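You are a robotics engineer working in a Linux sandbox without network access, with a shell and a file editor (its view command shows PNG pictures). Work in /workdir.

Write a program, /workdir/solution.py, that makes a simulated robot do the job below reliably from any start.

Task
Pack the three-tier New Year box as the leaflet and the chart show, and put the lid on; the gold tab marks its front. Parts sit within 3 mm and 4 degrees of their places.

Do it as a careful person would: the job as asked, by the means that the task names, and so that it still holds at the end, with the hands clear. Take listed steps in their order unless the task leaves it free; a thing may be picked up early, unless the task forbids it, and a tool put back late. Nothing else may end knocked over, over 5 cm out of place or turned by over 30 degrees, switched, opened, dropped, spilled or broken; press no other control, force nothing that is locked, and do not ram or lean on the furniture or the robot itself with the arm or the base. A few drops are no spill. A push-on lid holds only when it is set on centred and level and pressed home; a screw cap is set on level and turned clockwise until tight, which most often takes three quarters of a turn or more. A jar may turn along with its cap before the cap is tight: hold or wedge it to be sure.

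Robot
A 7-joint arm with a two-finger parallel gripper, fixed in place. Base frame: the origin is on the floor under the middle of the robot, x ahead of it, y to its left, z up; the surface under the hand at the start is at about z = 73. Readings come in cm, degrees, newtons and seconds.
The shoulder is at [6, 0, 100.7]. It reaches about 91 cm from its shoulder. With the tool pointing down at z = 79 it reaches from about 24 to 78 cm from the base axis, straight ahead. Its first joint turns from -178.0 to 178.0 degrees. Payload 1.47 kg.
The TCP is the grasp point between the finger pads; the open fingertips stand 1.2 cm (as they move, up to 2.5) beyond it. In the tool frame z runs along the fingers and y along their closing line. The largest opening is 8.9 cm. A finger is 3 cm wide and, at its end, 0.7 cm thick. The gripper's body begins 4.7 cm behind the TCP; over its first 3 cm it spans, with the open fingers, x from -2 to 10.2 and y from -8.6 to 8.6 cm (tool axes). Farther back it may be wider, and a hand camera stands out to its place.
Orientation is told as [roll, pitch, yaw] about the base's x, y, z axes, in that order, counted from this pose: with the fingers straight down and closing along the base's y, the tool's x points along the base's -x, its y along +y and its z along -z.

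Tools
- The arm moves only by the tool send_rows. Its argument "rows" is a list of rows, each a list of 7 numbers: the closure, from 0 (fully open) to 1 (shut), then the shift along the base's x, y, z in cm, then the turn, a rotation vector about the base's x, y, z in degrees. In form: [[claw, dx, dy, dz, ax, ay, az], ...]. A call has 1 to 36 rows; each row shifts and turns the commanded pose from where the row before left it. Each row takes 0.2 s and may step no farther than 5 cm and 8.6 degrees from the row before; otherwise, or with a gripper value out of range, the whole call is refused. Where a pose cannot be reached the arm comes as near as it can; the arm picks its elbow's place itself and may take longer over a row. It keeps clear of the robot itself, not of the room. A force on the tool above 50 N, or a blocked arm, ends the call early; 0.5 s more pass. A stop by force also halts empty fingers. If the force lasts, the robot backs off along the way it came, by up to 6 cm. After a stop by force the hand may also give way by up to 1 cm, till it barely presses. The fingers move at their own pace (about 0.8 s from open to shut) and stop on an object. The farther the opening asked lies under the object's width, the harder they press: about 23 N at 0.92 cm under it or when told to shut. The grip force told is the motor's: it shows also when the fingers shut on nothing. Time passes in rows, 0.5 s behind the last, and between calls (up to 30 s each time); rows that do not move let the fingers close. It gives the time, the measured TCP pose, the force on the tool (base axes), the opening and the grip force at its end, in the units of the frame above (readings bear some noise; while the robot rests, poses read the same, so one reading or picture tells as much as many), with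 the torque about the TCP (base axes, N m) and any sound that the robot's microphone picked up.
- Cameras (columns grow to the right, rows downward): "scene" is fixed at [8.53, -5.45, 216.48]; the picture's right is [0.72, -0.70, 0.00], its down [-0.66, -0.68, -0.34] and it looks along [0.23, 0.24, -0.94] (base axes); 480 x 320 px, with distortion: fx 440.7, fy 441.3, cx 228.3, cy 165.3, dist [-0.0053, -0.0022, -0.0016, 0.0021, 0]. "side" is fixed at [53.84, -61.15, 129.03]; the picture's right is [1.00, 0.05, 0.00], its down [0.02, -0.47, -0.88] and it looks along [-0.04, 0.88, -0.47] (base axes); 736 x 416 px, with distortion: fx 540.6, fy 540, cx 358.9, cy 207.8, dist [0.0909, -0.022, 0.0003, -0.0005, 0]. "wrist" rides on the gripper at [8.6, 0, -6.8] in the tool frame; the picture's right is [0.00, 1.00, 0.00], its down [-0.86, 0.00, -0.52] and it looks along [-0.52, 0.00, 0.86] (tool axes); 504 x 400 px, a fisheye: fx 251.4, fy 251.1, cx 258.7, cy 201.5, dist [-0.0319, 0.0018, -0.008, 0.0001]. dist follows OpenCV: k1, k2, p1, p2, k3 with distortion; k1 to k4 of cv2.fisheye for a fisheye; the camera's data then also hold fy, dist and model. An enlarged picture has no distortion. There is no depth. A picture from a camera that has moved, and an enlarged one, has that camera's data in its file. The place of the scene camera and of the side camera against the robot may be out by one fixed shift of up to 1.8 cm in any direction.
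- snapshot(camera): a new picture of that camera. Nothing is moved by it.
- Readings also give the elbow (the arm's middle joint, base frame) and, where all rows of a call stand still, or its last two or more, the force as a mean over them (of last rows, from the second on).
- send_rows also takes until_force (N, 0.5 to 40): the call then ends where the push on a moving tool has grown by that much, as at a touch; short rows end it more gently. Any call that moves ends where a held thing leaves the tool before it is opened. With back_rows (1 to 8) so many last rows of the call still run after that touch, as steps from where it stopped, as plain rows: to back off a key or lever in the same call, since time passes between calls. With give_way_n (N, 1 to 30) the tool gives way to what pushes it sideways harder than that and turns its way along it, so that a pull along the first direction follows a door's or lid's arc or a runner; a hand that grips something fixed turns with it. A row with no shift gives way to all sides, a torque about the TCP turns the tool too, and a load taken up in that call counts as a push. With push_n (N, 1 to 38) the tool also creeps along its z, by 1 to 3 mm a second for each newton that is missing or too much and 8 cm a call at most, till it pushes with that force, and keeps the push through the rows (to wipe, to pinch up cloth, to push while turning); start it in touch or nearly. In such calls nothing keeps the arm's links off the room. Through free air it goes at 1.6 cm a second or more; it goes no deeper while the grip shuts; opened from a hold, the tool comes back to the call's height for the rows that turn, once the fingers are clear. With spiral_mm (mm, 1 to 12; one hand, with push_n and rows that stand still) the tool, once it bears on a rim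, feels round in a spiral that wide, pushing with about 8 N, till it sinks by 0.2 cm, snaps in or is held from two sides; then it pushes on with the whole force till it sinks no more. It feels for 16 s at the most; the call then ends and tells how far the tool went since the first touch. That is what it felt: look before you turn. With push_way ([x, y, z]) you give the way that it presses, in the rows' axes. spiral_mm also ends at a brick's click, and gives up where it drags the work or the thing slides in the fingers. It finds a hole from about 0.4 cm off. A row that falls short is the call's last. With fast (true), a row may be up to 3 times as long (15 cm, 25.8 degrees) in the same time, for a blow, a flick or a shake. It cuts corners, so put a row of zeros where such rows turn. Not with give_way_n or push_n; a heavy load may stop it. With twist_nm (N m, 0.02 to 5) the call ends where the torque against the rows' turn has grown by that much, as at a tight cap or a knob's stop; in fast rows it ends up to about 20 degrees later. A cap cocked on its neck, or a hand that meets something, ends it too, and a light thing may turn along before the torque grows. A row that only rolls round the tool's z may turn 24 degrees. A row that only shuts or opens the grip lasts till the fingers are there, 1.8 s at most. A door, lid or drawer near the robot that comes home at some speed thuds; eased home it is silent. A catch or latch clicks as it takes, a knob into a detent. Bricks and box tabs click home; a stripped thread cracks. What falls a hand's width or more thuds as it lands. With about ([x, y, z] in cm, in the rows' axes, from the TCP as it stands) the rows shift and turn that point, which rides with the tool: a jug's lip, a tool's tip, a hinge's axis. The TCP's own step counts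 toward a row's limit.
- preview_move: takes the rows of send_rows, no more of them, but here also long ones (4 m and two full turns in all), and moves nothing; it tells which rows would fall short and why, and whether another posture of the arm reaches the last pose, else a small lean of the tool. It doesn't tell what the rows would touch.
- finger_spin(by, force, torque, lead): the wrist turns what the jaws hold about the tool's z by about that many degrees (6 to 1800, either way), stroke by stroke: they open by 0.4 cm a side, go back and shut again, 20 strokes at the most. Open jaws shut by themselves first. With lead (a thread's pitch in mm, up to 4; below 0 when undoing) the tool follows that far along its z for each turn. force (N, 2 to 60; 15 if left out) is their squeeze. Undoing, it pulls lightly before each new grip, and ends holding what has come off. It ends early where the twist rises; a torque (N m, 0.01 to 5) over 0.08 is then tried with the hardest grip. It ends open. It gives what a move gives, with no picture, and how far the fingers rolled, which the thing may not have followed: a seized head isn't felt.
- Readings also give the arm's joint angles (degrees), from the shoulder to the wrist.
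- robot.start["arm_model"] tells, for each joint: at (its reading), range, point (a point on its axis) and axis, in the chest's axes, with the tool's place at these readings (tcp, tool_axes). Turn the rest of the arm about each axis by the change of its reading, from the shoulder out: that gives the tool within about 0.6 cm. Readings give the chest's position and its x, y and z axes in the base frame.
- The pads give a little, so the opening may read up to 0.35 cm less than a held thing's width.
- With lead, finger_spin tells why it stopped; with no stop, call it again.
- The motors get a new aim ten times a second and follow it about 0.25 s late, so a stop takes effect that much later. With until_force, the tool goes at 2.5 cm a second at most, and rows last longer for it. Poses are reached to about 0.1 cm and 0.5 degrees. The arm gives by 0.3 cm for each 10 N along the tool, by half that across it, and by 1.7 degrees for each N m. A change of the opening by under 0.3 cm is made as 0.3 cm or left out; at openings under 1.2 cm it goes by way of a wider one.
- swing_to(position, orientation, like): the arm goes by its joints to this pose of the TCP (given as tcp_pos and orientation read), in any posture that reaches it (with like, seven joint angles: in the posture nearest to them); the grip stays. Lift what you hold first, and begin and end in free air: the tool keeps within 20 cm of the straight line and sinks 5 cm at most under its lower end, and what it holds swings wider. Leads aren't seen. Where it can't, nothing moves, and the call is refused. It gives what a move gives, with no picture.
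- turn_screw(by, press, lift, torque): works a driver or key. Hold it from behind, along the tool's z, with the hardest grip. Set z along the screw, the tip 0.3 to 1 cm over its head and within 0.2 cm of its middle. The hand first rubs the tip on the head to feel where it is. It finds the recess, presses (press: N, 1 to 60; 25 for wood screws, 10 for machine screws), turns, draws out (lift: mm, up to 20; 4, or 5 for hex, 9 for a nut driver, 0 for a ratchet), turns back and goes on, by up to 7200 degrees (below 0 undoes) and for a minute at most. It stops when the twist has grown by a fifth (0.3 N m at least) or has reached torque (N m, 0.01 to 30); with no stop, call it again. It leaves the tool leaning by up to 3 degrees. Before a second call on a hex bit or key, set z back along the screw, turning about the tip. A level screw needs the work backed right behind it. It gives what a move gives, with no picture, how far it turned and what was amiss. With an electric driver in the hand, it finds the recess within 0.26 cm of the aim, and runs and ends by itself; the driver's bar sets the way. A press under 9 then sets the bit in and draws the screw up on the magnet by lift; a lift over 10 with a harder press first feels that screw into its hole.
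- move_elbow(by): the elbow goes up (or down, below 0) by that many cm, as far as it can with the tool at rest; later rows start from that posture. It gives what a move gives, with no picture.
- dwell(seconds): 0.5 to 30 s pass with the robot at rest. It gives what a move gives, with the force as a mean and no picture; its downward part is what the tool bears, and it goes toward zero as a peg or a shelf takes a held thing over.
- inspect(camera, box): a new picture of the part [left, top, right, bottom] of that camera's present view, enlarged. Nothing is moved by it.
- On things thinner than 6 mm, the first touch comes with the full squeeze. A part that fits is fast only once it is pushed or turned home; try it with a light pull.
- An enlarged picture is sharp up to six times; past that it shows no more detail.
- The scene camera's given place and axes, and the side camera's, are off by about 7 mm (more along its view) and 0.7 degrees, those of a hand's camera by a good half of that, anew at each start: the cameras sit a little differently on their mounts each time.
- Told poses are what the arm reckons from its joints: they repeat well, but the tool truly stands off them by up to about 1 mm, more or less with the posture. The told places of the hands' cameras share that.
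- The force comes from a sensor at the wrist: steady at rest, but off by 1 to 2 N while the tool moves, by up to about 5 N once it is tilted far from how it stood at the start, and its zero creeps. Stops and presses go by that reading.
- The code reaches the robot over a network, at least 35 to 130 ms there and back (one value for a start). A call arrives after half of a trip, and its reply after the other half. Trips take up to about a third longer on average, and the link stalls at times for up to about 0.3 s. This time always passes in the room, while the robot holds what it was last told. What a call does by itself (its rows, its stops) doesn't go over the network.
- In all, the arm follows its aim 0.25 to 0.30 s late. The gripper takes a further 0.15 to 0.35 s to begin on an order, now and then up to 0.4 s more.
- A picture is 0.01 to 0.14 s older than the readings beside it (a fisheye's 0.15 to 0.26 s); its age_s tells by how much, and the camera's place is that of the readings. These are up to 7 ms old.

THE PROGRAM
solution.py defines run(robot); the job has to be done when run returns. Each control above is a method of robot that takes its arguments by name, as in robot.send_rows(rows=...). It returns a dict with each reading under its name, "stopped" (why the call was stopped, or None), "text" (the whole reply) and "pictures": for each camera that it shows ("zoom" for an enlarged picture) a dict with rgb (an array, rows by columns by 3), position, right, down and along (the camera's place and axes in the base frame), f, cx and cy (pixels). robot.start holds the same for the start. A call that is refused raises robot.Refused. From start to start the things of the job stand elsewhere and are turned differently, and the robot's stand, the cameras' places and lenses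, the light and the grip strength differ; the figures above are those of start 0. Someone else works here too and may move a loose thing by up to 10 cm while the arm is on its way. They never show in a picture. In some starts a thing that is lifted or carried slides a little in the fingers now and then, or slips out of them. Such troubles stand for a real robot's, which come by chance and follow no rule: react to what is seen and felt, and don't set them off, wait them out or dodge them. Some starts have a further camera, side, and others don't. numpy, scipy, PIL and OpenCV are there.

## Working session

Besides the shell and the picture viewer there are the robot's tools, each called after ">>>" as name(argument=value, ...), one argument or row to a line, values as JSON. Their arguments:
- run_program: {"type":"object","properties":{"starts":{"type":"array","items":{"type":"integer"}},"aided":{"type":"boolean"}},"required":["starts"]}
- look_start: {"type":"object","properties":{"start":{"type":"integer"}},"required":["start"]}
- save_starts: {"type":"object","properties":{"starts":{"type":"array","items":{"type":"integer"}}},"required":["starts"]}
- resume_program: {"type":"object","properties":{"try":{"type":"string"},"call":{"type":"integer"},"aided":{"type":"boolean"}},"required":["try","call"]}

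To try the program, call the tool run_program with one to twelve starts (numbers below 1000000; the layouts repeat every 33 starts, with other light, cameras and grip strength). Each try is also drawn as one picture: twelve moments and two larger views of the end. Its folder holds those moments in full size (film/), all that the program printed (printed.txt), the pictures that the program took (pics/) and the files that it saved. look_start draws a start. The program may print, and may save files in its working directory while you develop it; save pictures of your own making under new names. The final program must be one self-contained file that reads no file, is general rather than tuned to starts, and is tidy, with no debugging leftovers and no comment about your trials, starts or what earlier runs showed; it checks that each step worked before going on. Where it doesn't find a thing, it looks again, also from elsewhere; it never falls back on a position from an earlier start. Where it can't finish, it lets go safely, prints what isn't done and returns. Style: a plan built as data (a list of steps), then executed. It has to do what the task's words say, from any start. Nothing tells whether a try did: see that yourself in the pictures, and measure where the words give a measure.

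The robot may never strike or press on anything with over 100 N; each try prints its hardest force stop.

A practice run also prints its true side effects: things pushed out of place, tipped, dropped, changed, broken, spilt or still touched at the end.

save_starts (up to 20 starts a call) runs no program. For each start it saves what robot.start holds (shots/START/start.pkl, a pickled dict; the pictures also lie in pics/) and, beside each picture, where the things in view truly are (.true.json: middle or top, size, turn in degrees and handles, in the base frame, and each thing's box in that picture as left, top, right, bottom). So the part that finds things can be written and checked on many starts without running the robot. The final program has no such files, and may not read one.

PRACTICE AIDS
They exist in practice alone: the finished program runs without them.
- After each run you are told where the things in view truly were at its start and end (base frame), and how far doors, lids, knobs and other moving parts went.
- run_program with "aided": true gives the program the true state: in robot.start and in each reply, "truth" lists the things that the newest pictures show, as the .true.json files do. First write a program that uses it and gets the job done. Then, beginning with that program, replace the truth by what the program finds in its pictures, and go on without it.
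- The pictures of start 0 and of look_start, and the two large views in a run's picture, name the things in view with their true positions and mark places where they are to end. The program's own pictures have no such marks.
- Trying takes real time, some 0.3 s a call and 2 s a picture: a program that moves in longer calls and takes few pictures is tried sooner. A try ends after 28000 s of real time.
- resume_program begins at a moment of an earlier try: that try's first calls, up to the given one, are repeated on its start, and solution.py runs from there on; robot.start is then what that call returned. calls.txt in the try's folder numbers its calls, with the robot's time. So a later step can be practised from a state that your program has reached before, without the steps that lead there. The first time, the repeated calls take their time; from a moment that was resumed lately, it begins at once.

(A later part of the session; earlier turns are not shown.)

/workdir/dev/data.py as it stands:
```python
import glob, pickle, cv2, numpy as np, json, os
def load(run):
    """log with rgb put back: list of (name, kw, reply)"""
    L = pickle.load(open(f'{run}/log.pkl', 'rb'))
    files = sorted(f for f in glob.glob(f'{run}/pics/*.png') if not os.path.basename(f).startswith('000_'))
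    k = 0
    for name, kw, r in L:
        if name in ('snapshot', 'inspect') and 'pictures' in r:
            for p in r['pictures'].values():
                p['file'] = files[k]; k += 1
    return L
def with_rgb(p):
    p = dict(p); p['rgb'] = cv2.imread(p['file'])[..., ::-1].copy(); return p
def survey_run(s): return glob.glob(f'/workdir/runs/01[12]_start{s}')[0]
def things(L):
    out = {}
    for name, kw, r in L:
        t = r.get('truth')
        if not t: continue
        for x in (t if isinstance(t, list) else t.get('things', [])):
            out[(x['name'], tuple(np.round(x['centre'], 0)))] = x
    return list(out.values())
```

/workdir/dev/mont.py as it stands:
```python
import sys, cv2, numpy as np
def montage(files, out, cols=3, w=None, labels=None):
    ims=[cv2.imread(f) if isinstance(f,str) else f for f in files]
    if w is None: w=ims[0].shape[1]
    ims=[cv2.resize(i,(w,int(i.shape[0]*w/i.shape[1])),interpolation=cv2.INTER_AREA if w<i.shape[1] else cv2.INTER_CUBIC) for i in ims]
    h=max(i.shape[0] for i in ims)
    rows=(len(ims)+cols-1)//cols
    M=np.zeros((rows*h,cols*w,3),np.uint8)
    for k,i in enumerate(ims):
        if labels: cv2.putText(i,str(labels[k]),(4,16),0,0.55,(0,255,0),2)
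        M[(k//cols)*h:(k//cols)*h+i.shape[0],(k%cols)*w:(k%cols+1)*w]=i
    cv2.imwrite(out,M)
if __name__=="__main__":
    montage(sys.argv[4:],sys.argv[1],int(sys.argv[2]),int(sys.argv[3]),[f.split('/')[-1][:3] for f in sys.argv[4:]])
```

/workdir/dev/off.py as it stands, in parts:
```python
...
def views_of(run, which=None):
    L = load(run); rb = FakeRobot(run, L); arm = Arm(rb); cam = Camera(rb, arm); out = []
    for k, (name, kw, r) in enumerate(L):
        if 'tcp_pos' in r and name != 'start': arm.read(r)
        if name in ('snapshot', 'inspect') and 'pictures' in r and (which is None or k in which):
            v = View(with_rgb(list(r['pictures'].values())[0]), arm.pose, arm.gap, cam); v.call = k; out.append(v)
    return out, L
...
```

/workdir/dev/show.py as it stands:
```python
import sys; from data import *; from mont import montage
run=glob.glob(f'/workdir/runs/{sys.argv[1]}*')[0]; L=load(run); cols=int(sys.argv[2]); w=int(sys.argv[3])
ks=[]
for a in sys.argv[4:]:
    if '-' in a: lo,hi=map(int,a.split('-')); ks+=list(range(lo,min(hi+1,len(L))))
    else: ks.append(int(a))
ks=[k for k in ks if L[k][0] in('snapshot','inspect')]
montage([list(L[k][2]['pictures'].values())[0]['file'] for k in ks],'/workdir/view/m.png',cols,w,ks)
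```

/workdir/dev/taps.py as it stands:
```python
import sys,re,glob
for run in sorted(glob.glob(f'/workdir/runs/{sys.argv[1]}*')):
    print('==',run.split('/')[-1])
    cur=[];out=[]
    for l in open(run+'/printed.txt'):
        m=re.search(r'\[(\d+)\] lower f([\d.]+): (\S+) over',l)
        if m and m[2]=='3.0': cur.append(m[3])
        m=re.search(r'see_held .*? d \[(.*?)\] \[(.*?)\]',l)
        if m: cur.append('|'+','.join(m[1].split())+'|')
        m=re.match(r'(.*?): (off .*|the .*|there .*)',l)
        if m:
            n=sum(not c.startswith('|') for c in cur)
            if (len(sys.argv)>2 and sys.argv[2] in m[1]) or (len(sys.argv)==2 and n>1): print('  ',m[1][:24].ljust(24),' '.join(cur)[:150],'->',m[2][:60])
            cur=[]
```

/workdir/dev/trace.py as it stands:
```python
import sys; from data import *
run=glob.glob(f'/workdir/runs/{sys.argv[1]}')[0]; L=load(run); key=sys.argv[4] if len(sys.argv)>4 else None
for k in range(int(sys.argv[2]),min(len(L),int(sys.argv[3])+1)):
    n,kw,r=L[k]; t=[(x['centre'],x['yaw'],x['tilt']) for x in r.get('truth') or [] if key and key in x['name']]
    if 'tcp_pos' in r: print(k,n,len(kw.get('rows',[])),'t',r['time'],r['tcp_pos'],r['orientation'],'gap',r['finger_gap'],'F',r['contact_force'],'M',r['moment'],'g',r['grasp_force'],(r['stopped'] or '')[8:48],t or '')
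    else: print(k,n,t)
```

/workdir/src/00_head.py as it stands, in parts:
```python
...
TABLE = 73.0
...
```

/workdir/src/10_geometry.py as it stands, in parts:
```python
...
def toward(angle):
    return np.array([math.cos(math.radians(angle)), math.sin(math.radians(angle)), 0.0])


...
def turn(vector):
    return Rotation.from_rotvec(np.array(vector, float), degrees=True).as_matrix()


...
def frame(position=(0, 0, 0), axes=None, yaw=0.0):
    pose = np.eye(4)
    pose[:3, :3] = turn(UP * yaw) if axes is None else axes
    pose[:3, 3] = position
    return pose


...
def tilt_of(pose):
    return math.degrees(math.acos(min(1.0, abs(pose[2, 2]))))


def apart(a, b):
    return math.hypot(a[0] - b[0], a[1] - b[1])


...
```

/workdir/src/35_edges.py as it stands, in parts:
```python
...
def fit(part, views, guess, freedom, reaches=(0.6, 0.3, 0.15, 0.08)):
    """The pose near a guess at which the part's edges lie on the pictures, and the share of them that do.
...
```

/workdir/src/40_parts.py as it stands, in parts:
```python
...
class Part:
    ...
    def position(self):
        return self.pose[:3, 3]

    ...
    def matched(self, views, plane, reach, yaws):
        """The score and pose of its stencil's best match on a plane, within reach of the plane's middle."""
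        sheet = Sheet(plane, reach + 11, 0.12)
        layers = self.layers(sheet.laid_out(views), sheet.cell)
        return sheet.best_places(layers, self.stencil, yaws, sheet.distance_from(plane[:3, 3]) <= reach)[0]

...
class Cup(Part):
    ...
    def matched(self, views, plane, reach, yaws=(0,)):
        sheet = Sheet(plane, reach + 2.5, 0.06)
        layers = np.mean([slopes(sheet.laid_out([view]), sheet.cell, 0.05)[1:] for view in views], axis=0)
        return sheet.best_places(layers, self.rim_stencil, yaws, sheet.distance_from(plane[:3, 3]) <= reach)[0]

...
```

```bash
cd /workdir && grep -n "" runs/017_start36/printed.txt | sed -n '/done: bottom tier: divider from left/,/done: bottom tier: divider from front/p' | cut -c1-200 | head -60; cd dev; python3 taps.py 017 divider | cut -c1-230 | head -70
```

```text
38:done: bottom tier: divider from left to right
39:   [95] refine CrossDivider first crossing divider: at [45.45 38.48 77.6 ] yaw 85.4 tilt 0.0 d [ 0.   -0.07  0.2 ] sup 1.00
40:   [96] lower f4.0: -0.06 over; side [-0.01 -0.1 ] [-0.1  -0.2  -0.07] F [-0.3, 0.0, 0.3] roll -43 
41:   [100] see_held first crossing divider: at [56.78  2.05 84.98] yaw -4.48 d [-0.02 -0.05  0.28] [ 0.   -0.03 -0.1 ] sup 0.89
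42:   [100] see_box bottom tier: at [56.8   2.14 80.  ] yaw -94.22 d [ 0.04 -0.03  0.  ] [0.   0.   0.02] sup 0.77
43:   [105] see_held first crossing divider: at [56.78  2.17 84.99] yaw -3.84 d [-0.04 -0.01  0.14] [-0.   -0.01 -0.06] sup 0.89
44:   [105] see_box bottom tier: at [56.79  2.18 80.  ] yaw -94.30 d [-0.03 -0.01  0.  ] [ 0.    0.   -0.08] sup 0.95
45:   [110] see_held first crossing divider: at [56.87  2.14 84.9 ] yaw -4.41 d [-0.01  0.    0.14] [-0.   -0.01  0.03] sup 0.89
46:   [110] see_box bottom tier: at [56.9   2.17 80.  ] yaw -94.32 d [0.  0.1 0. ] [ 0.    0.   -0.02] sup 0.94
47:   [115] see_held first crossing divider: at [57.1   2.13 84.86] yaw -4.41 d [-0.01 -0.01  0.08] [-0.   -0.01 -0.  ] sup 0.89
48:   [115] see_box bottom tier: at [57.03  2.15 80.  ] yaw -94.34 d [0.01 0.14 0.  ] [ 0.    0.   -0.01] sup 0.98
49:first crossing divider: the first crossing divider does not go in
50:   [120] lower f3.0: 2.31 over; side [0.04 0.05] [ 0.2   0.06 -0.33] F [-0.6, -0.1, 1.3] roll -43 STOP
51:   [122] lower f3.0: 2.28 over; side [-0.04 -0.01] [0.1  0.06 0.17] F [-0.2, -0.1, 0.6] roll -43 STOP
52:   [124] lower f3.0: 2.31 over; side [0.   0.01] [ 0.2  -0.04  0.17] F [-0.4, -0.2, 0.6] roll -43 STOP
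53:   [126] lower f3.0: 2.27 over; side [ 0.02 -0.03] [-0.3   0.26 -0.33] F [-0.3, -0.1, 0.3] roll -43 STOP
54:   [128] lower f3.0: 2.28 over; side [0.02 0.01] [-0.2  -0.14  0.07] F [-0.4, 0.0, 1.0] roll -43 STOP
55:   [130] lower f3.0: 1.30 over; side [ 0.02 -0.03] [-0.2  -0.14  0.07] F [-0.5, -0.2, 0.4] roll -43 STOP
56:   [132] lower f3.0: 1.31 over; side [-0.02  0.01] [ 0.5  -0.04  0.17] F [-0.4, -0.2, 0.8] roll -43 STOP
57:   [134] lower f3.0: 1.31 over; side [-0.05  0.08] [0.1  0.26 0.07] F [-0.6, -0.2, 1.0] roll -43 STOP
58:   [136] lower f3.0: 0.82 over; side [ 0.07 -0.02] [-0.2  -0.14 -0.43] F [-0.5, -0.2, 0.7] roll -43 STOP
59:   [140] refine CrossDivider first crossing divider: at [45.33 38.65 77.57] yaw 85.9 tilt 0.0 d [0.16 0.07 0.17] sup 0.99
60:   [141] lower f4.0: 0.01 over; side [-0.01 -0.03] [-0.2 -0.2  0. ] F [-0.3, 0.0, 0.2] roll -43 
61:   [145] see_held first crossing divider: at [56.94  1.95 85.07] yaw -4.57 d [-0.02 -0.06  0.23] [ 0.   -0.02 -0.18] sup 0.89
62:   [145] see_box bottom tier: at [57.07  2.16 80.  ] yaw -94.19 d [-0.01  0.03  0.  ] [0.   0.   0.15] sup 0.95
63:   [148] lower f3.0: 0.87 over; side [-0.04  0.08] [ 0.2   0.12 -0.11] F [-0.3, -0.1, 0.7] roll 7 STOP
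64:   [149] lower f6.0: 0.80 over; side [ 0.02 -0.  ] [ 0. -0. -0.] F [-0.3, -0.2, 0.5] roll 7 STOP
65:   [153] see_box bottom tier: at [57.09  2.14 80.  ] yaw -94.28 d [0.02 0.02 0.  ] [ 0.    0.   -0.09] sup 0.99
66:   [154] refine CrossDivider first crossing divider: at [57.04  2.1  78.8 ] yaw -4.2 tilt 0.0 d [-0.05 -0.04  0.1 ] sup 1.00
67:first crossing divider: off [-0.05 -0.04  0.1 ] turn [0.  0.  0.1] support 1.00
68:done: bottom tier: divider from front to back
== 017_start0
   first lower divider      |0.05,-0.01,0.21| |0.,0.,0.09| |-0.01,0.,0.03| |0.01,0.,-0.| -> the first lower divider does not go in
   first lower divider      1.03 |-0.01,-0.01,0.14| 0.84 -> off [ 0.19 -0.06  0.08] turn [ 0.   0.  -0.2] support 1.00
   first crossing divider   |0.01,-0.03,0.31| 0.90 -> off [0.16 0.02 0.29] turn [ 0.   0.  -0.1] support 1.00
   second lower divider     |0.02,-0.01,0.2| 0.76 -> off [-0.05 -0.02 -0.21] turn [0. 0. 0.] support 1.00
   second crossing divider  |-0.03,-0.04,0.13| 0.73 -> off [ 0.18 -0.05  0.3 ] turn [ 0.   0.  -0.1] support 1.00
   third lower divider      |-0.03,-0.01,0.19| 0.75 -> off [-0.01 -0.05 -0.16] turn [-0.   0.   0.1] support 0.98
   short divider            |0.,0.02,0.11| 0.66 -> off [-0.    0.01  0.07] turn [ 0.  -0.  -0.6] support 1.00
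== 017_start34
   first lower divider      |0.03,-0.02,0.02| 0.60 -> off [ 0.16 -0.01  0.35] turn [0.  0.  0.1] support 1.00
   first crossing divider   |-0.01,-0.01,0.12| |0.,-0.01,0.06| |-0.01,-0.01,0.02| |-0.01,0.,-0.01| -> the first crossing divider does not go in
   first crossing divider   0.74 |-0.03,-0.03,0.08| 2.78 0.91 -> off [-0.05  0.02  0.06] turn [0. 0. 0.] support 1.00
   second lower divider     |0.03,-0.04,-0.03| 3.46 0.58 -> off [-0.1  -0.07  0.06] turn [0. 0. 0.] support 1.00
   second crossing divider  |-0.03,-0.02,0.05| 0.62 -> off [-0.08 -0.01  0.09] turn [0.  0.  0.1] support 1.00
   third lower divider      |0.,-0.05,0.03| 0.61 -> off [ 0.16 -0.01  0.37] turn [ 0. -0. -0.] support 0.99
   short divider            |-0.,-0.02,0.06| 0.62 -> off [-0.07 -0.02  0.05] turn [-0.   0.   0.1] support 1.00
== 017_start36
   first lower divider      |-0.,-0.01,0.09| 3.64 0.81 -> off [ 0.   -0.04 -0.12] turn [ 0.   0.  -0.2] support 0.99
   first crossing divider   |-0.02,-0.05,0.28| |-0.04,-0.01,0.14| |-0.01,0.,0.14| |-0.01,-0.01,0.08| -> the first crossing divider does not go in
   first crossing divider   2.31 2.28 2.31 2.27 2.28 1.30 1.31 1.31 0.82 |-0.02,-0.06,0.23| 0.87 -> off [-0.05 -0.04  0.1 ] turn [0.  0.  0.1] support 1.00
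   second lower divider     |-0.01,-0.02,0.12| 0.76 -> off [ 0.19 -0.07  0.14] turn [-0.   0.  -0.2] support 1.00
   second crossing divider  |-0.02,-0.09,0.23| 0.86 -> off [ 0.19 -0.04  0.28] turn [ 0.   0.  -0.3] support 1.00
   third lower divider      |0.01,-0.01,0.16| 0.80 -> off [ 0.24 -0.1  -0.06] turn [-0.  0.  0.] support 1.00
   short divider            |-0.,-0.06,0.16| 0.66 -> off [-0.04 -0.07  0.08] turn [ 0.  -0.  -0.4] support 1.00
== 017_start39
   first lower divider      |0.02,-0.07,0.04| 3.55 3.45 0.63 -> off [-0.09  0.    0.07] turn [0.  0.  0.2] support 0.99
   first crossing divider   |-0.,-0.04,-0.07| 2.08 0.48 -> off [ 0.17 -0.05 -0.04] turn [0. 0. 0.] support 1.00
   second lower divider     |0.05,-0.06,0.06| 0.59 -> off [-0.03 -0.03 -0.13] turn [-0.  -0.  -0.4] support 0.99
   second crossing divider  |0.03,-0.02,0.02| 0.64 -> off [-0.01 -0.06 -0.41] turn [ 0. -0.  0.] support 0.98
   third lower divider      |-0.,-0.04,0.02| |-0.,-0.,0.04| |-0.01,0.,0.| |0.01,0.01,0.01| -> the third lower divider does not go in
   third lower divider      1.68 1.72 1.68 1.69 1.67 1.66 1.69 1.66 1.14 -> the third lower divider is not where it was
   short divider            |0.,0.02,-0.01| 0.59 -> off [ 0.07 -0.01  0.01] turn [-0.   0.  -0.3] support 1.00
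== 017_start4
   first lower divider      |0.1,0.01,-0.04| 4.27 1.13 -> off [-0.07 -0.05 -0.19] turn [ 0.   0.  -0.4] support 0.98
   first crossing divider   |0.04,-0.02,0.09| 0.70 -> off [-0.04 -0.06  0.05] turn [ 0.   0.  -0.1] support 1.00
== 017_start42
   first lower divider      |0.04,-0.03,0.16| |-0.,0.01,0.08| |0.01,-0.01,0.04| |-0.,-0.01,0.01| -> the first lower divider does not go in
   first lower divider      1.91 1.89 0.88 |0.05,-0.01,0.14| 3.61 3.69 0.81 -> off [-0.02 -0.06  0.07] turn [ 0.   0.  -0.1] support 1.00
   first crossing divider   |0.02,-0.04,0.13| 0.72 -> off [-0.09  0.04  0.09] turn [0. 0. 0.] support 1.00
   second lower divider     |0.,-0.02,0.12| |0.,-0.,0.09| |-0.01,-0.,0.05| |-0.,-0.01,0.02| -> the second lower divider does not go in
   second lower divider     0.93 |0.04,-0.02,0.19| |0.01,-0.,0.1| |-0.,-0.01,0.03| |0.01,0.01,0.02| -> the second lower divider does not go in
   second lower divider     1.93 1.96 1.06 |0.01,-0.03,0.15| 0.77 -> off [0.25 0.01 0.47] turn [0. 0. 0.] support 1.00
   second crossing divider  |-0.04,-0.03,0.05| |-0.,-0.,0.09| |-0.01,-0.,0.02| |-0.02,-0.,-0.| -> the second crossing divider does not go in
   second crossing divider  0.77 |-0.02,-0.02,0.07| |0.01,-0.01,0.08| |-0.01,0.,0.01| |-0.01,-0.,0.| -> the second crossing divider does not go in
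   second crossing divider  0.79 |0.01,-0.03,0.1| 0.75 -> off [0.14 0.01 0.38] turn [-0.  0.  0.] support 1.00
   third lower divider      |-0.,-0.04,0.16| 0.76 -> off [-0.06 -0.04  0.06] turn [0.  0.  0.2] support 1.00
   short divider            |0.,0.03,0.08| 0.69 -> off [0.08 0.06 0.07] turn [ 0. -0. -0.] support 1.00
== 017_start44
   first lower divider      |0.01,0.02,0.1| 0.76 -> off [-0.05  0.03  0.08] turn [0.  0.  0.1] support 0.99
   first crossing divider   |0.03,0.03,0.24| 0.83 -> off [ 0.18 -0.08  0.27] turn [0. 0. 0.] support 1.00
   second lower divider     |0.03,0.02,0.15| |-0.01,0.01,0.05| |0.01,-0.01,0.03| |0.,0.,0.| -> the second lower divider does not go in
   second lower divider     1.68 1.69 1.70 1.76 1.69 1.70 1.69 1.60 1.19 |0.03,0.02,0.16| |-0.01,-0.01,0.03| |-0.01,0.,0.06| |0.02,0.01,0.| -> the second lower divider does not go in
   second lower divider     0.92 |-0.02,0.01,0.15| |0.02,-0.,0.05| |-0.01,-0.,0.03| |0.,-0.,0.01| -> the second lower divider does not go in
   second lower divider     1.84 1.84 0.83 |0.02,0.04,0.14| 0.80 -> off [0.16 0.02 0.39] turn [0.  0.  0.2] support 1.00
   second crossing divider  |-0.02,0.01,-0.05| 2.37 1.08 -> off [0.16 0.02 0.44] turn [ 0.   0.  -0.1] support 0.98
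   third lower divider      |0.04,0.03,-0.13| |0.02,0.,-0.1| 3.24 3.40 3.33 3.05 3.22 3.11 |-0.01,-0.01,-0.05| |0.03,0.01,-0.02| -> the third lower divider does not go in
   third lower divider      2.12 1.17 |0.03,0.01,0.11| 0.82 -> off [ 0.17 -0.    0.32] turn [ 0.   0.  -0.2] support 0.98
   short divider            |0.,-0.02,0.11| 0.64 -> off [0.09 0.1  0.12] turn [0.  0.  0.2] support 1.00
== 017_start45
   first lower divider      |0.,-0.02,0.02| 0.61 -> off [ 0.03 -0.06 -0.31] turn [ 0.   0.  -0.1] support 1.00
   first crossing divider   |-0.02,-0.04,-0.02| |-0.,0.01,0.05| |-0.01,-0.,0.01| |-0.,0.01,-0.| -> the first crossing divider does not go in
   first crossing divider   0.64 |0.,-0.04,-0.14| |-0.04,-0.01,-0.21| |0.,0.01,-0.04| |0.01,-0.,-0.01| -> the first crossing divider does not go in
   first crossing divider   0.70 |-0.03,-0.03,-0.01| 0.57 -> off [-0.04  0.03  0.11] turn [ 0.  0. -0.] support 1.00
   second lower divider     |-0.01,-0.04,-0.01| 0.60 -> off [-0.01 -0.07 -0.41] turn [-0.  0.  0.] support 1.00
   second crossing divider  |-0.04,-0.05,-0.06| 0.54 -> off [-0.01 -0.   -0.11] turn [-0.  -0.   0.1] support 1.00
   third lower divider      |-0.03,-0.,-0.15| 0.98 -> off [-0.01 -0.    0.06] turn [-0.  0. -0.] support 1.00
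   short divider             -> there is no way to grip the short divider
   short divider             -> there is no way to grip the short divider
   short divider             -> there is no way to grip the short divider
   short divider             -> there is no way to grip the short divider
```

```bash
cd /workdir/dev && python3 trace.py 017_start36 100 118 | cut -c1-220; python3 trace.py 017_start36 145 149 | cut -c1-220; python3 - <<'E'
from data import *
import re
for run in sorted(glob.glob('/workdir/runs/017_*')):
    L=load(run); out=[]
    for k,(n,kw,r) in enumerate(L):
        if n=='send_rows' and kw.get('until_force') and max(abs(np.array(kw['rows'])[:,4:]).max(1))>0.5 and 20<len(kw['rows'])<36 and kw['rows'][0][0]>0.9:
            m=re.search(r'row (\d+)',r['stopped'] or '')
            out.append(f"{m[1] if m else '-'}/{len(kw['rows'])}")
    print(run[-8:],' '.join(out))
E
```

```text
100 snapshot []
101 send_rows 3 t 191.0 [54.71, 2.36, 86.65] [0.2, -6.8, 175.9] gap 0.38 F [-0.2, 0.1, 0.2] M [-0.01, -0.03, -0.01] g 25.4  
102 send_rows 28 t 195.8 [55.0, 2.33, 84.43] [0.0, -5.5, 176.0] gap 0.38 F [-0.2, 0.1, 0.3] M [-0.01, -0.01, 0.0] g 26.1 in row 21: the force on the tool changed 
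103 send_rows 4 t 197.2 [55.1, 2.34, 85.55] [-0.3, -5.0, 176.0] gap 0.38 F [-0.2, 0.1, 0.5] M [-0.01, -0.08, 0.0] g 25.8  
104 send_rows 6 t 199.1 [54.57, 2.37, 85.52] [0.0, 0.5, 176.5] gap 0.38 F [-0.3, -0.1, 0.2] M [0.03, -0.05, 0.01] g 25.3  
105 snapshot []
106 send_rows 3 t 200.5 [54.84, 2.38, 86.54] [0.1, -6.8, 176.2] gap 0.38 F [-0.2, 0.0, 0.1] M [0.0, -0.03, -0.02] g 25.5  
107 send_rows 28 t 204.8 [55.11, 2.39, 84.54] [0.1, -6.8, 176.2] gap 0.38 F [-2.9, 0.3, 1.9] M [-0.04, -0.05, -0.01] g 26.0 in row 18: the force on the tool changed 
108 send_rows 3 t 206.0 [55.25, 2.34, 85.38] [-0.2, -6.4, 176.3] gap 0.38 F [-1.8, 0.1, 1.2] M [-0.01, -0.02, -0.02] g 25.9  
109 send_rows 6 t 207.8 [54.68, 2.36, 85.3] [0.1, 0.3, 175.9] gap 0.38 F [-0.4, 0.1, 0.2] M [0.0, -0.06, 0.0] g 25.6  
110 snapshot []
111 send_rows 3 t 209.2 [55.0, 2.3, 86.29] [-0.3, -6.6, 176.0] gap 0.38 F [-0.3, 0.0, 0.3] M [0.0, -0.05, -0.01] g 26.0  
112 send_rows 28 t 213.4 [55.12, 2.37, 84.25] [-0.3, -6.7, 176.0] gap 0.38 F [-4.9, 0.6, 2.6] M [-0.04, -0.11, 0.01] g 25.7 in row 18: the force on the tool changed 
113 send_rows 3 t 214.6 [55.37, 2.37, 85.26] [-0.1, -6.2, 175.9] gap 0.38 F [-0.4, 0.1, 0.3] M [-0.04, -0.05, 0.01] g 26.0  
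114 send_rows 6 t 216.4 [54.92, 2.36, 85.19] [0.2, 0.0, 175.9] gap 0.38 F [-0.2, 0.1, 0.2] M [-0.01, -0.03, -0.01] g 25.7  
115 snapshot []
116 send_rows 3 t 217.8 [55.22, 2.38, 86.24] [0.0, -6.6, 175.9] gap 0.38 F [-0.4, 0.2, 0.3] M [-0.03, -0.08, 0.0] g 25.6  
117 send_rows 28 t 221.8 [55.33, 2.34, 84.32] [0.3, -7.0, 175.9] gap 0.38 F [-0.3, 0.1, 0.3] M [-0.02, -0.05, 0.0] g 25.5 in row 16: the force on the tool changed 
118 send_rows 3 t 223.0 [55.29, 2.35, 85.06] [0.3, -7.0, 175.9] gap 0.38 F [-0.4, 0.1, 0.2] M [-0.02, -0.06, 0.0] g 25.4  
145 snapshot []
146 send_rows 3 t 277.2 [55.14, 2.32, 86.67] [0.1, -7.2, 175.7] gap 0.38 F [-0.5, -0.1, 0.2] M [0.01, -0.06, -0.01] g 25.3  
147 send_rows 27 t 283.2 [54.81, 2.27, 83.66] [0.3, -0.5, 175.6] gap 0.38 F [-0.1, -0.1, 0.4] M [0.01, -0.07, 0.0] g 25.6  
148 send_rows 36 t 290.9 [54.85, 2.3, 79.85] [0.0, -0.1, 176.1] gap 0.38 F [-0.3, -0.1, 0.7] M [0.02, -0.01, 0.0] g 26.3 in row 35: the force on the tool changed 
149 send_rows 10 t 292.7 [54.87, 2.3, 79.85] [0.0, -0.1, 176.1] gap 0.38 F [-0.3, -0.2, 0.5] M [0.05, -0.04, 0.0] g 25.5 in row 6: the force on the tool changed  
7_start0 25/28 20/27 18/28 18/28 -/28 -/27 -/27 -/28 -/27
_start34 -/27 23/27 19/28 19/29 18/29 -/27 -/27 -/27 -/27
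_start36 -/28 21/28 18/28 18/28 16/28 -/27 -/27 -/27 -/27
_start39 -/27 -/27 -/28 -/27 18/27 17/27 19/29 17/28
7_start4 -/27 -/28
_start42 19/28 19/28 19/28 18/28 -/27 -/27 28/28 21/28 18/28 18/28 24/28 18/28 17/28 19/29 8/23 -/27 22/27 19/28 17/28 19/29 21/28 21/28 17/28 18/28 -/28 -/28
_start44 -/27 -/28 19/28 19/28 19/29 18/29 17/27 17/27 19/29 17/28 20/27 19/28 17/28 18/28 -/27 -/27 22/28 -/28 23/28 19/28 -/27
_start45 -/27 20/28 19/28 18/28 18/28 26/28 19/28 19/28 18/28 -/28 -/27 -/28 -/28
_start48 -/28 -/28
_start49 -/28 -/28
7_start5 25/28 22/27 18/28 19/29 -/27 21/28 19/28 19/29 17/28 20/28 18/28 19/29 17/28 -/27 -/28 22/28 18/27 18/28 18/29 -/28 24/28 19/28 28/28 20/29 -/28
7_start7 20/27 20/27 18/28 17/28 21/27 17/27 18/29 19/29 18/28 17/27 17/28 19/29 7/22 20/28 19/28 18/29 18/28
```

```bash
cd /workdir && grep -B5 -A6 "did not get hold" runs/017_start39/printed.txt | cut -c1-200; grep -B5 -A8 "did not get hold" runs/017_start45/printed.txt | cut -c1-200; grep -m3 "Rack\|calibrate" runs/017_start45/printed.txt;  grep "Lid\|see_box top" runs/017_start45/printed.txt | head -3
```

```text
   [292] measure Cup black bean: at [55.86 12.48 76.39] yaw -0.1 tilt 18.7 d [ 0.03 -0.01 -0.58] sup 0.69
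   [296] measure Cup black bean: at [55.84 12.38 76.68] yaw -0.0 tilt 6.1 d [-0.01 -0.01  0.31] sup 0.64
   [300] measure Cup black bean: at [55.85 12.5  76.46] yaw -0.1 tilt 18.4 d [ 0.01  0.13 -0.22] sup 0.68
   [302] refine Cup black bean: at [55.83 12.33 76.4 ] yaw 14.2 tilt 18.4 d [-0.07 -0.17 -0.  ] sup 0.65
   [304] lower f4.0: 0.03 over; side [-0.02 -0.06] [-0.03  0.12 -0.03] F [-0.7, -0.1, 1.0] roll -1 
black bean: the fingers did not get hold of the black bean
   [311] measure Cup black bean: at [55.87 12.76 76.51] yaw -0.0 tilt 0.8 d [ 0.16  0.41 -0.03] sup 0.63
   [313] refine Cup black bean: at [55.83 12.59 76.59] yaw 15.0 tilt 0.0 d [-0.09 -0.15  0.08] sup 0.66
   [315] lower f4.0: -0.01 over; side [ 0.   -0.03] [-0.2  0.1 -0. ] F [-0.2, -0.4, -0.8] roll -1 
   [319] see_box middle tier: at [41.46 34.05 85.2 ] yaw -143.92 d [-0.03 -0.03  0.  ] [0.   0.   0.04] sup 0.99
   [321] lower f3.0: 0.44 over; side [ 0.04 -0.01] [ 0.   -0.2  -0.22] F [-0.5, -0.6, -0.2] roll -42 STOP
   [325] see_box middle tier: at [41.45 34.05 85.2 ] yaw -143.88 d [ 0.01 -0.    0.  ] [0.   0.   0.04] sup 1.00
   [429] measure Tray prawn tray: at [ 63.12 -37.84  75.55] yaw 52.2 tilt 10.9 d [ 0.04 -0.11 -0.06] sup 0.74
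   [435] measure Tray prawn tray: at [ 62.99 -37.7   75.64] yaw 51.8 tilt 4.4 d [0.04 0.17 0.12] sup 0.77
   [441] measure Tray prawn tray: at [ 63.14 -37.8   75.54] yaw 52.2 tilt 11.2 d [ 0.02 -0.18 -0.1 ] sup 0.74
   [443] refine Tray prawn tray: at [ 63.13 -37.97  75.61] yaw 51.9 tilt 11.2 d [-0.15 -0.11  0.05] sup 0.67
   [444] lower f4.0: -0.07 over; side [ 0.02 -0.04] [ 0.03 -0.22 -0.16] F [0.0, -0.5, 1.0] roll -91 
prawn tray: the fingers did not get hold of the prawn tray
   [452] measure Tray prawn tray: at [ 63.14 -37.76  75.89] yaw 55.6 tilt 8.0 d [0.18 0.07 0.3 ] sup 0.80
   [457] measure Tray prawn tray: at [ 63.17 -37.67  75.65] yaw 55.2 tilt 6.1 d [ 0.06 -0.   -0.25] sup 0.99
   [460] refine Tray prawn tray: at [ 63.22 -37.81  75.69] yaw 55.2 tilt 6.1 d [-0.08 -0.11  0.05] sup 1.00
   [461] lower f4.0: 0.08 over; side [ 0.05 -0.19] [-0.04  0.1   0.22] F [0.0, -0.3, 0.4] roll -89 
   [465] lower f3.0: 1.60 over; side [-0.07 -0.03] [-0.06 -0.09 -0.12] F [0.0, -0.1, 0.0] roll 2 STOP
   [471] measure Tray prawn tray: at [ 50.89 -13.26  76.07] yaw -18.1 tilt 1.5 d [-0.03 -0.07 -0.03] sup 1.00
   [473] refine Tray prawn tray: at [ 50.88 -13.26  76.05] yaw -18.2 tilt 0.0 d [-0.01 -0.01 -0.02] sup 0.98
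   [474] lower f4.0: -0.06 over; side [-0.03  0.03] [ 0.22 -0.   -0.05] F [0.5, -0.2, 0.4] roll 2 
   [43] calibrate 0.99 [-0.72  0.05 -0.14 -0.01  0.26  0.24] [41.54 11.19 80.  ] 82.4
   [51] measure Rack : at [42.59 54.05 77.4 ] yaw -89.8 tilt 0.0 d [0.07 0.04 0.  ] sup 0.95
   [49] measure Lid : at [62.35 52.65 74.24] yaw -2.0 tilt 0.6 d [-0.2  -0.23  0.09] sup 1.00
   [397] see_box top tier: at [41.98 11.19 90.4 ] yaw -97.66 d [-0.01  0.08  0.  ] [ 0.    0.   -0.09] sup 1.00
   [405] see_box top tier: at [41.98 11.24 90.4 ] yaw -97.78 d [-0.05 -0.01  0.  ] [ 0.    0.   -0.13] sup 1.00
```

```bash
cd /workdir/dev && python3 trace.py 017_start39 302 316 "black" | cut -c1-200;  python3 trace.py 017_start45 441 452 prawn | cut -c1-200; python3 show.py 017_start39 4 330 290-311; cp ../view/m.png ../view/m1.png;  python3 show.py 017_start45 4 330 426-457; python3 -c "
import cv2,numpy as np
a=cv2.imread('/workdir/view/m1.png');b=cv2.imread('/workdir/view/m.png');cv2.imwrite('/workdir/view/m.png',np.vstack([a[:660],b[:660]]))"
```

```text
302 inspect [([55.9, 12.5, 75.8], -154.0, 0)]
303 send_rows 4 t 639.5 [55.81, 12.12, 82.1] [-17.7, 5.0, -165.8] gap 7.05 F [-0.3, -0.4, -0.7] M [0.09, -0.04, 0.0] g 0.0  [([55.9, 12.5, 75.8], -154.0, 0)]
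304 send_rows 17 t 643.5 [55.79, 12.16, 77.08] [-17.7, 5.0, -165.8] gap 7.05 F [-0.7, -0.1, 1.0] M [0.06, 0.01, -0.03] g 0.1  [([55.9, 12.5, 75.8], -154.0, 0)]
305 send_rows 1 t 645.0 [55.88, 12.07, 77.18] [-17.5, 5.1, -165.8] gap 4.88 F [0.5, -1.4, 2.5] M [0.03, 0.0, 0.03] g 26.5  [([55.9, 12.6, 75.8], -154.0, 0)]
306 send_rows 1 t 646.2 [55.85, 12.15, 77.07] [-17.9, 4.9, -165.8] gap 5.47 F [0.8, 0.5, 1.7] M [0.01, -0.07, 0.02] g 0.0  [([55.9, 12.7, 75.8], -154.0, 0)]
307 send_rows 14 t 649.6 [55.82, 12.19, 89.41] [-17.9, 4.9, -165.9] gap 5.47 F [-0.3, -0.4, -0.8] M [0.1, -0.04, -0.01] g 0.2  [([55.9, 12.7, 75.8], -154.0, 0)]
308 send_rows 18 t 653.9 [55.74, 16.74, 88.0] [-0.3, -18.4, 90.1] gap 6.95 F [-0.1, -0.3, -0.7] M [0.08, -0.02, 0.01] g 0.1  [([55.9, 12.7, 75.8], -154.0, 0)]
309 inspect [([55.9, 12.7, 75.8], -154.0, 0)]
310 send_rows 21 t 658.9 [51.51, 11.07, 83.97] [-17.9, 4.8, -166.0] gap 6.95 F [-0.5, -0.5, -0.7] M [0.11, -0.07, -0.01] g 0.1  [([55.9, 12.7, 75.8], -154.0, 0)]
311 inspect [([55.9, 12.7, 75.8], -154.0, 0)]
312 send_rows 13 t 662.8 [51.56, 11.66, 82.14] [-0.3, 0.0, -165.0] gap 6.95 F [-0.1, 0.0, -0.8] M [0.0, -0.02, 0.01] g 0.1  [([55.9, 12.7, 75.8], -154.0, 0)]
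313 inspect [([55.9, 12.7, 75.8], -154.0, 0)]
314 send_rows 4 t 664.4 [55.87, 12.63, 82.08] [0.2, 0.2, -165.0] gap 6.95 F [-0.2, -0.4, -0.9] M [0.05, -0.03, 0.01] g 0.1  [([55.9, 12.7, 75.8], -154.0, 0)]
315 send_rows 16 t 668.2 [55.82, 12.62, 77.27] [0.2, 0.1, -165.0] gap 6.95 F [-0.2, -0.4, -0.8] M [0.06, -0.02, 0.01] g 0.1  [([55.9, 12.7, 75.8], -154.0, 0)]
316 send_rows 1 t 670.2 [55.82, 12.61, 77.27] [0.2, 0.1, -165.0] gap 4.53 F [-0.2, -0.4, -0.4] M [0.07, -0.02, 0.01] g 27.0  [([55.9, 12.6, 75.9], -154.0, 0)]
441 inspect []
442 send_rows 18 t 941.7 [60.21, -41.16, 81.52] [11.9, 20.8, -123.9] gap 6.8 F [0.3, -0.1, 1.0] M [0.02, 0.05, -0.03] g 0.1  
443 inspect []
444 send_rows 17 t 946.1 [60.16, -41.38, 76.54] [11.9, 20.8, -123.9] gap 6.8 F [0.0, -0.5, 1.0] M [0.08, 0.01, -0.02] g 0.0  
445 send_rows 1 t 947.5 [60.16, -41.41, 76.57] [11.7, 21.3, -124.0] gap 4.88 F [0.4, 0.0, 0.5] M [0.05, 0.03, -0.03] g 23.2  
446 send_rows 1 t 948.8 [60.16, -41.41, 76.57] [11.7, 21.3, -124.0] gap 5.48 F [0.3, -0.2, 0.4] M [0.04, 0.02, -0.03] g 0.0  
447 send_rows 20 t 953.5 [60.16, -41.4, 94.62] [11.7, 21.3, -124.0] gap 5.48 F [-0.2, -0.6, 0.4] M [0.1, -0.06, -0.01] g 0.0  
448 send_rows 36 t 961.4 [65.73, -34.17, 87.91] [-11.2, 18.1, 48.0] gap 6.77 F [0.2, -0.5, -0.2] M [0.04, -0.03, -0.03] g 0.1  
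449 inspect []
450 send_rows 36 t 969.3 [60.25, -41.34, 92.4] [11.9, 21.2, -124.0] gap 6.8 F [0.0, -0.8, 0.6] M [0.12, -0.02, -0.01] g 0.0  
451 send_rows 6 t 971.2 [60.2, -41.35, 83.53] [11.8, 21.1, -124.1] gap 6.8 F [-0.1, -0.5, 0.2] M [0.09, -0.04, -0.03] g 0.1  
452 inspect []
```

View /workdir/view/m.png

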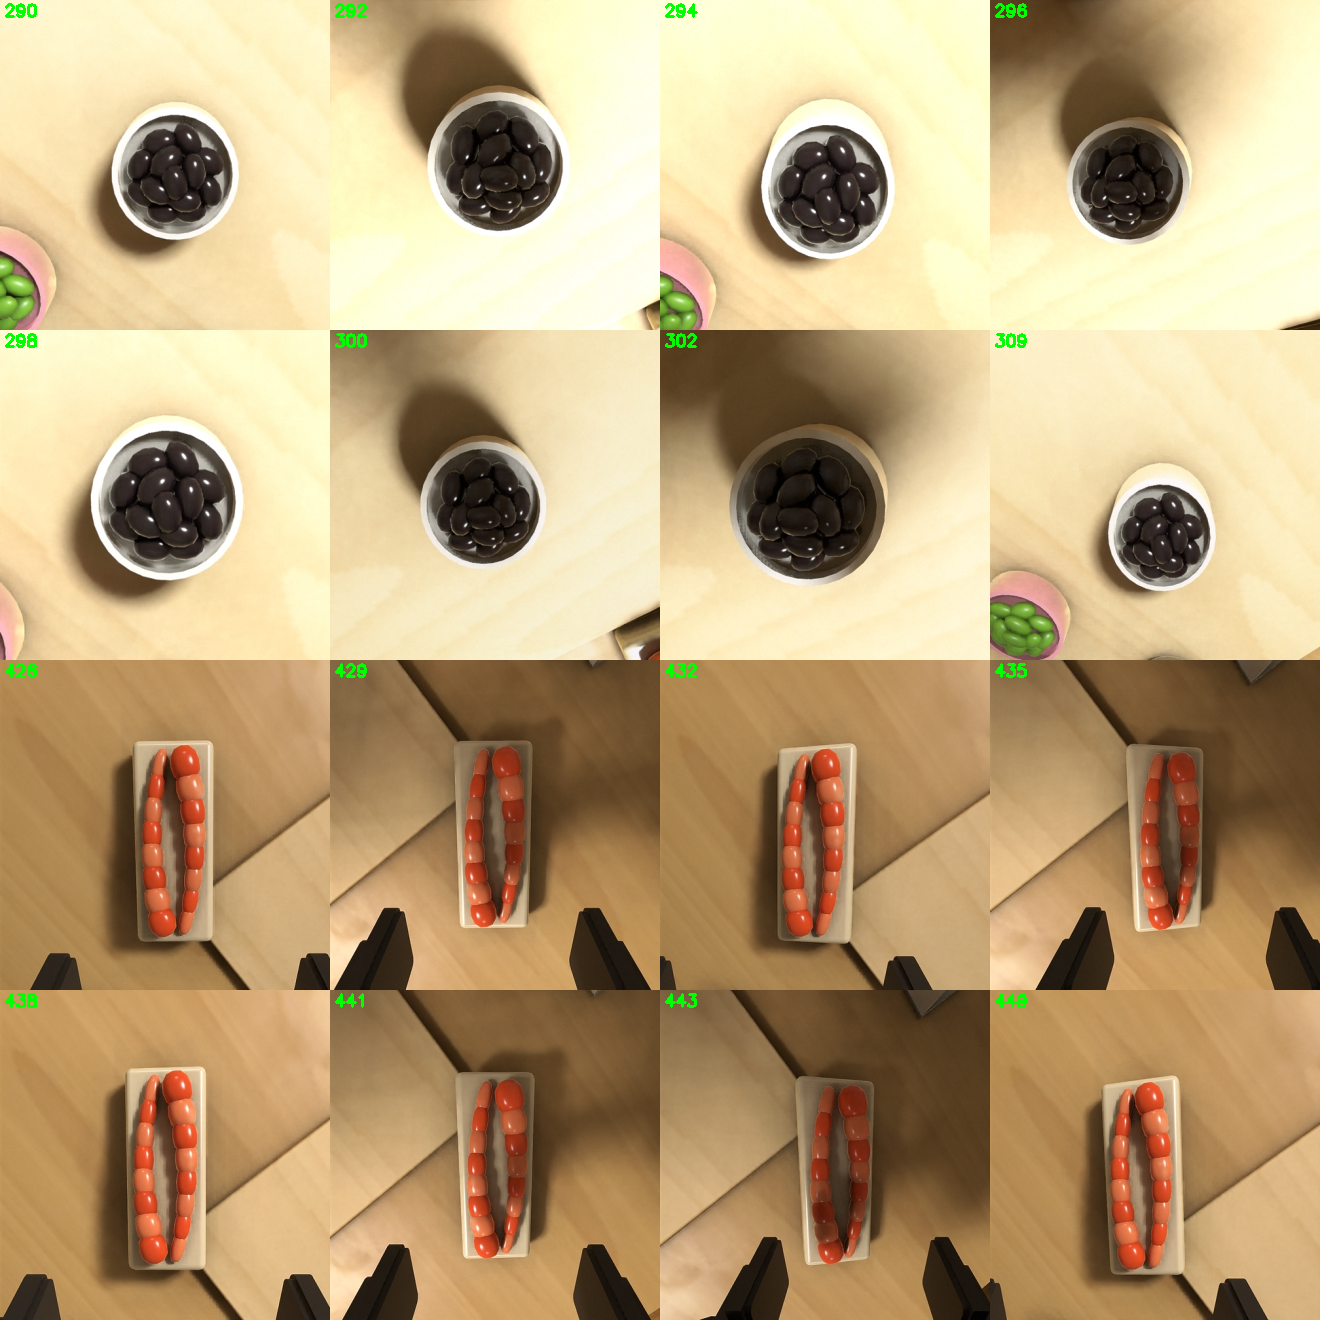

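```bash
cd /workdir/dev && cat > t30.py <<'E'
"""cup tilt: per-plane scores for all examine calls"""
from off import *
from multiprocessing import Pool
def work(run):
    V,L=views_of(run); byc={v.call:v for v in V}; out=[]
    for k,(n,kw,r) in enumerate(L):
        if 'camera_error' in r: V[0].camera.error=r['camera_error']
        for d in r.get('dbg',[]):
            if d[0]=='measure' and d[1]=='Cup' and d[2]:
                calls=sorted(c for c in byc if c<=k)[-2:]; views=[byc[c] for c in calls]
                t=[x for x in r.get('truth') or [] if d[2].split()[0] in x['name'] and d[2].split()[-1] in x['name'] and apart(x['centre'],d[4][:3,3])<2]
                cup=Cup(d[2],d[3])
                leans=[(2.65,(0,0,0)),(3.65,(0,0,0))]+[(3.25,toward(360*j/count)*tilt) for tilt,count in((14,8),(24,12)) for j in range(count)]
                ms=[cup.matched(views,frame((*cup.position[:2],TABLE+h),turn(l)),2.2) for h,l in leans]
                lv=max(ms[:2],key=lambda m:m[0]); tl=max(ms[2:],key=lambda m:m[0])
                a=fit(cup,views,lv[1],(0.5,0.5,0.15,0,0,0),(0.09,0.07,0.05)); b=fit(cup,views,tl[1],cup.freedom,(0.09,0.07,0.05))
                out.append((run[-12:],k,d[2],t[0]['tilt'] if t else None,lv[0],tl[0],a[1],b[1],tilt_of(b[0]),tilt_of(d[4]),d[5]))
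    return out
if __name__=='__main__':
    R=sum(Pool(2).map(work,sorted(glob.glob('/workdir/runs/016_*')+glob.glob('/workdir/runs/017_*'))),[])
    pickle.dump(R,open('t30.pkl','wb'))
    for r in R:
        if r[4]<r[5]+0.03 or (r[3] or 0)>3 or r[4]<0.5: print(r[0],r[1],r[2].ljust(10),'true',r[3],'score lv %.2f tl %.2f  sup lv %.2f tl %.2f  tilt %.0f was %.0f %.2f'%r[4:])
    print(len(R))
E
time python3 t30.py
```

```text
/016_start10 226 black bean true 17 score lv 0.51 tl 0.61  sup lv 0.36 tl 0.53  tilt 25 was 25 0.61
/016_start13 126 taro       true 25 score lv 0.49 tl 0.67  sup lv 0.37 tl 0.61  tilt 24 was 24 0.67
/016_start13 130 taro       true 25 score lv 0.43 tl 0.57  sup lv 0.30 tl 0.45  tilt 24 was 24 0.57
/016_start13 142 taro       true 25 score lv 0.48 tl 0.67  sup lv 0.36 tl 0.54  tilt 22 was 22 0.67
/016_start13 146 taro       true 25 score lv 0.43 tl 0.58  sup lv 0.30 tl 0.55  tilt 27 was 27 0.58
/016_start13 261 chestnut   true 21 score lv 0.48 tl 0.67  sup lv 0.44 tl 0.69  tilt 23 was 23 0.67
/016_start13 287 salmon roe true None score lv 0.06 tl 0.08  sup lv 0.12 tl 0.12  tilt 23 was 23 0.08
/016_start13 301 egg roll   true None score lv 0.68 tl 0.67  sup lv 0.69 tl 0.57  tilt 16 was 0 0.68
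/016_start14 171 kelp roll  true 0 score lv 0.49 tl 0.41  sup lv 0.55 tl 0.42  tilt 13 was 1 0.49
/016_start14 307 chestnut   true None score lv 0.44 tl 0.36  sup lv 0.59 tl 0.36  tilt 23 was 0 0.44
s/016_start2 122 taro       true 0 score lv 0.85 tl 0.82  sup lv 0.71 tl 0.75  tilt 7 was 7 0.85
/016_start20 180 carrot     true 0 score lv 0.57 tl 0.58  sup lv 0.38 tl 0.36  tilt 15 was 15 0.56
/016_start20 265 salmon roe true None score lv 0.61 tl 0.87  sup lv 0.38 tl 0.77  tilt 23 was 23 0.87
/016_start22 175 kelp roll  true 24 score lv 0.63 tl 0.69  sup lv 0.59 tl 0.77  tilt 19 was 19 0.69
/016_start22 179 kelp roll  true 24 score lv 0.57 tl 0.62  sup lv 0.44 tl 0.64  tilt 30 was 29 0.64
/016_start22 229 egg roll   true None score lv 0.41 tl 0.58  sup lv 0.43 tl 0.54  tilt 24 was 24 0.58
s/016_start4 245 fish cake  true None score lv 0.54 tl 0.73  sup lv 0.46 tl 0.69  tilt 19 was 19 0.73
s/016_start5 149 lotus root true 20 score lv 0.33 tl 0.48  sup lv 0.29 tl 0.44  tilt 23 was 23 0.48
s/016_start5 161 lotus root true 20 score lv 0.33 tl 0.48  sup lv 0.27 tl 0.46  tilt 24 was 24 0.48
s/016_start5 171 lotus root true 20 score lv 0.34 tl 0.47  sup lv 0.26 tl 0.43  tilt 23 was 23 0.47
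s/016_start5 181 lotus root true 20 score lv 0.33 tl 0.49  sup lv 0.22 tl 0.47  tilt 24 was 24 0.49
s/016_start5 193 lotus root true 20 score lv 0.33 tl 0.49  sup lv 0.26 tl 0.39  tilt 24 was 24 0.49
s/016_start5 203 lotus root true 20 score lv 0.33 tl 0.48  sup lv 0.28 tl 0.46  tilt 23 was 23 0.48
s/016_start5 213 lotus root true 20 score lv 0.34 tl 0.48  sup lv 0.24 tl 0.43  tilt 23 was 23 0.48
s/016_start5 225 lotus root true 20 score lv 0.33 tl 0.48  sup lv 0.25 tl 0.45  tilt 23 was 23 0.48
s/016_start7 135 carrot     true 20 score lv 0.50 tl 0.77  sup lv 0.33 tl 0.62  tilt 21 was 21 0.77
s/016_start7 141 carrot     true 20 score lv 0.50 tl 0.75  sup lv 0.33 tl 0.55  tilt 16 was 16 0.75
s/016_start8 124 taro       true 0 score lv 0.84 tl 0.83  sup lv 0.56 tl 0.68  tilt 9 was 15 0.84
s/016_start8 211 black bean true 0 score lv 0.53 tl 0.53  sup lv 0.65 tl 0.43  tilt 12 was 12 0.53
s/016_start8 242 fish cake  true None score lv 0.34 tl 0.28  sup lv 0.54 tl 0.41  tilt 26 was 1 0.34
s/016_start8 311 black bean true 0 score lv 0.57 tl 0.56  sup lv 0.64 tl 0.40  tilt 24 was 2 0.57
s/017_start0 181 carrot     true 0 score lv 0.77 tl 0.74  sup lv 0.64 tl 0.48  tilt 14 was 0 0.77
s/017_start0 200 lotus root true 0 score lv 0.71 tl 0.70  sup lv 0.69 tl 0.45  tilt 24 was 3 0.71
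s/017_start0 219 kelp roll  true 21 score lv 0.49 tl 0.57  sup lv 0.39 tl 0.53  tilt 26 was 26 0.57
s/017_start0 223 kelp roll  true 21 score lv 0.68 tl 0.70  sup lv 0.48 tl 0.62  tilt 22 was 22 0.70
s/017_start0 404 salmon roe true None score lv 0.88 tl 0.86  sup lv 0.50 tl 0.51  tilt 16 was 5 0.85
/017_start36 214 lotus root true 0 score lv 0.78 tl 0.77  sup lv 0.64 tl 0.60  tilt 24 was 4 0.78
/017_start36 265 black bean true 0 score lv 0.71 tl 0.69  sup lv 0.63 tl 0.45  tilt 22 was 0 0.71
/017_start36 295 fish cake  true None score lv 0.75 tl 0.72  sup lv 0.69 tl 0.70  tilt 17 was 2 0.75
/017_start36 299 egg roll   true None score lv 0.84 tl 0.83  sup lv 0.61 tl 0.50  tilt 13 was 2 0.80
/017_start36 417 salmon roe true None score lv 0.88 tl 0.85  sup lv 0.50 tl 0.50  tilt 16 was 3 0.80
/017_start39 159 lotus root true 0 score lv 0.82 tl 0.82  sup lv 0.51 tl 0.57  tilt 10 was 9 0.82
/017_start39 198 kelp roll  true 0 score lv 0.72 tl 0.69  sup lv 0.54 tl 0.60  tilt 11 was 5 0.72
/017_start39 292 black bean true 0 score lv 0.66 tl 0.69  sup lv 0.54 tl 0.55  tilt 19 was 19 0.69
/017_start39 296 black bean true 0 score lv 0.64 tl 0.62  sup lv 0.63 tl 0.46  tilt 21 was 6 0.64
/017_start39 300 black bean true 0 score lv 0.67 tl 0.68  sup lv 0.47 tl 0.59  tilt 18 was 18 0.68
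/017_start39 311 black bean true 0 score lv 0.63 tl 0.63  sup lv 0.60 tl 0.45  tilt 22 was 1 0.63
/017_start39 597 fish cake  true None score lv 0.78 tl 0.76  sup lv 0.60 tl 0.61  tilt 19 was 4 0.78
s/017_start4 197 black bean true 0 score lv 0.63 tl 0.64  sup lv 0.57 tl 0.38  tilt 14 was 14 0.58
/017_start44 168 lotus root true 0 score lv 0.76 tl 0.74  sup lv 0.57 tl 0.57  tilt 12 was 4 0.76
/017_start44 220 salmon roe true None score lv 0.79 tl 0.83  sup lv 0.52 tl 0.65  tilt 17 was 17 0.83
/017_start44 447 salmon roe true None score lv 0.84 tl 0.82  sup lv 0.75 tl 0.51  tilt 17 was 1 0.84
/017_start45 173 taro       true 0 score lv 0.77 tl 0.78  sup lv 0.65 tl 0.53  tilt 19 was 19 0.73
/017_start45 304 black bean true 0 score lv 0.69 tl 0.68  sup lv 0.72 tl 0.56  tilt 14 was 2 0.69
/017_start45 507 egg roll   true None score lv 0.83 tl 0.82  sup lv 0.72 tl 0.62  tilt 14 was 4 0.83
s/017_start5 237 lotus root true 20 score lv 0.42 tl 0.57  sup lv 0.35 tl 0.55  tilt 15 was 15 0.57
s/017_start5 241 lotus root true 20 score lv 0.63 tl 0.70  sup lv 0.57 tl 0.71  tilt 21 was 21 0.70
s/017_start5 255 lotus root true 0 score lv 0.82 tl 0.81  sup lv 0.55 tl 0.56  tilt 15 was 4 0.82
s/017_start5 387 black bean true 0 score lv 0.72 tl 0.71  sup lv 0.76 tl 0.64  tilt 16 was 2 0.72
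s/017_start5 444 salmon roe true None score lv 0.90 tl 0.88  sup lv 0.56 tl 0.62  tilt 19 was 4 0.85
s/017_start7 406 carrot     true 20 score lv 0.63 tl 0.71  sup lv 0.50 tl 0.53  tilt 24 was 24 0.71
s/017_start7 410 carrot     true 20 score lv 0.66 tl 0.77  sup lv 0.35 tl 0.62  tilt 27 was 27 0.77
298
real	1m28.675s
user	2m51.686s
sys	0m2.418s
```

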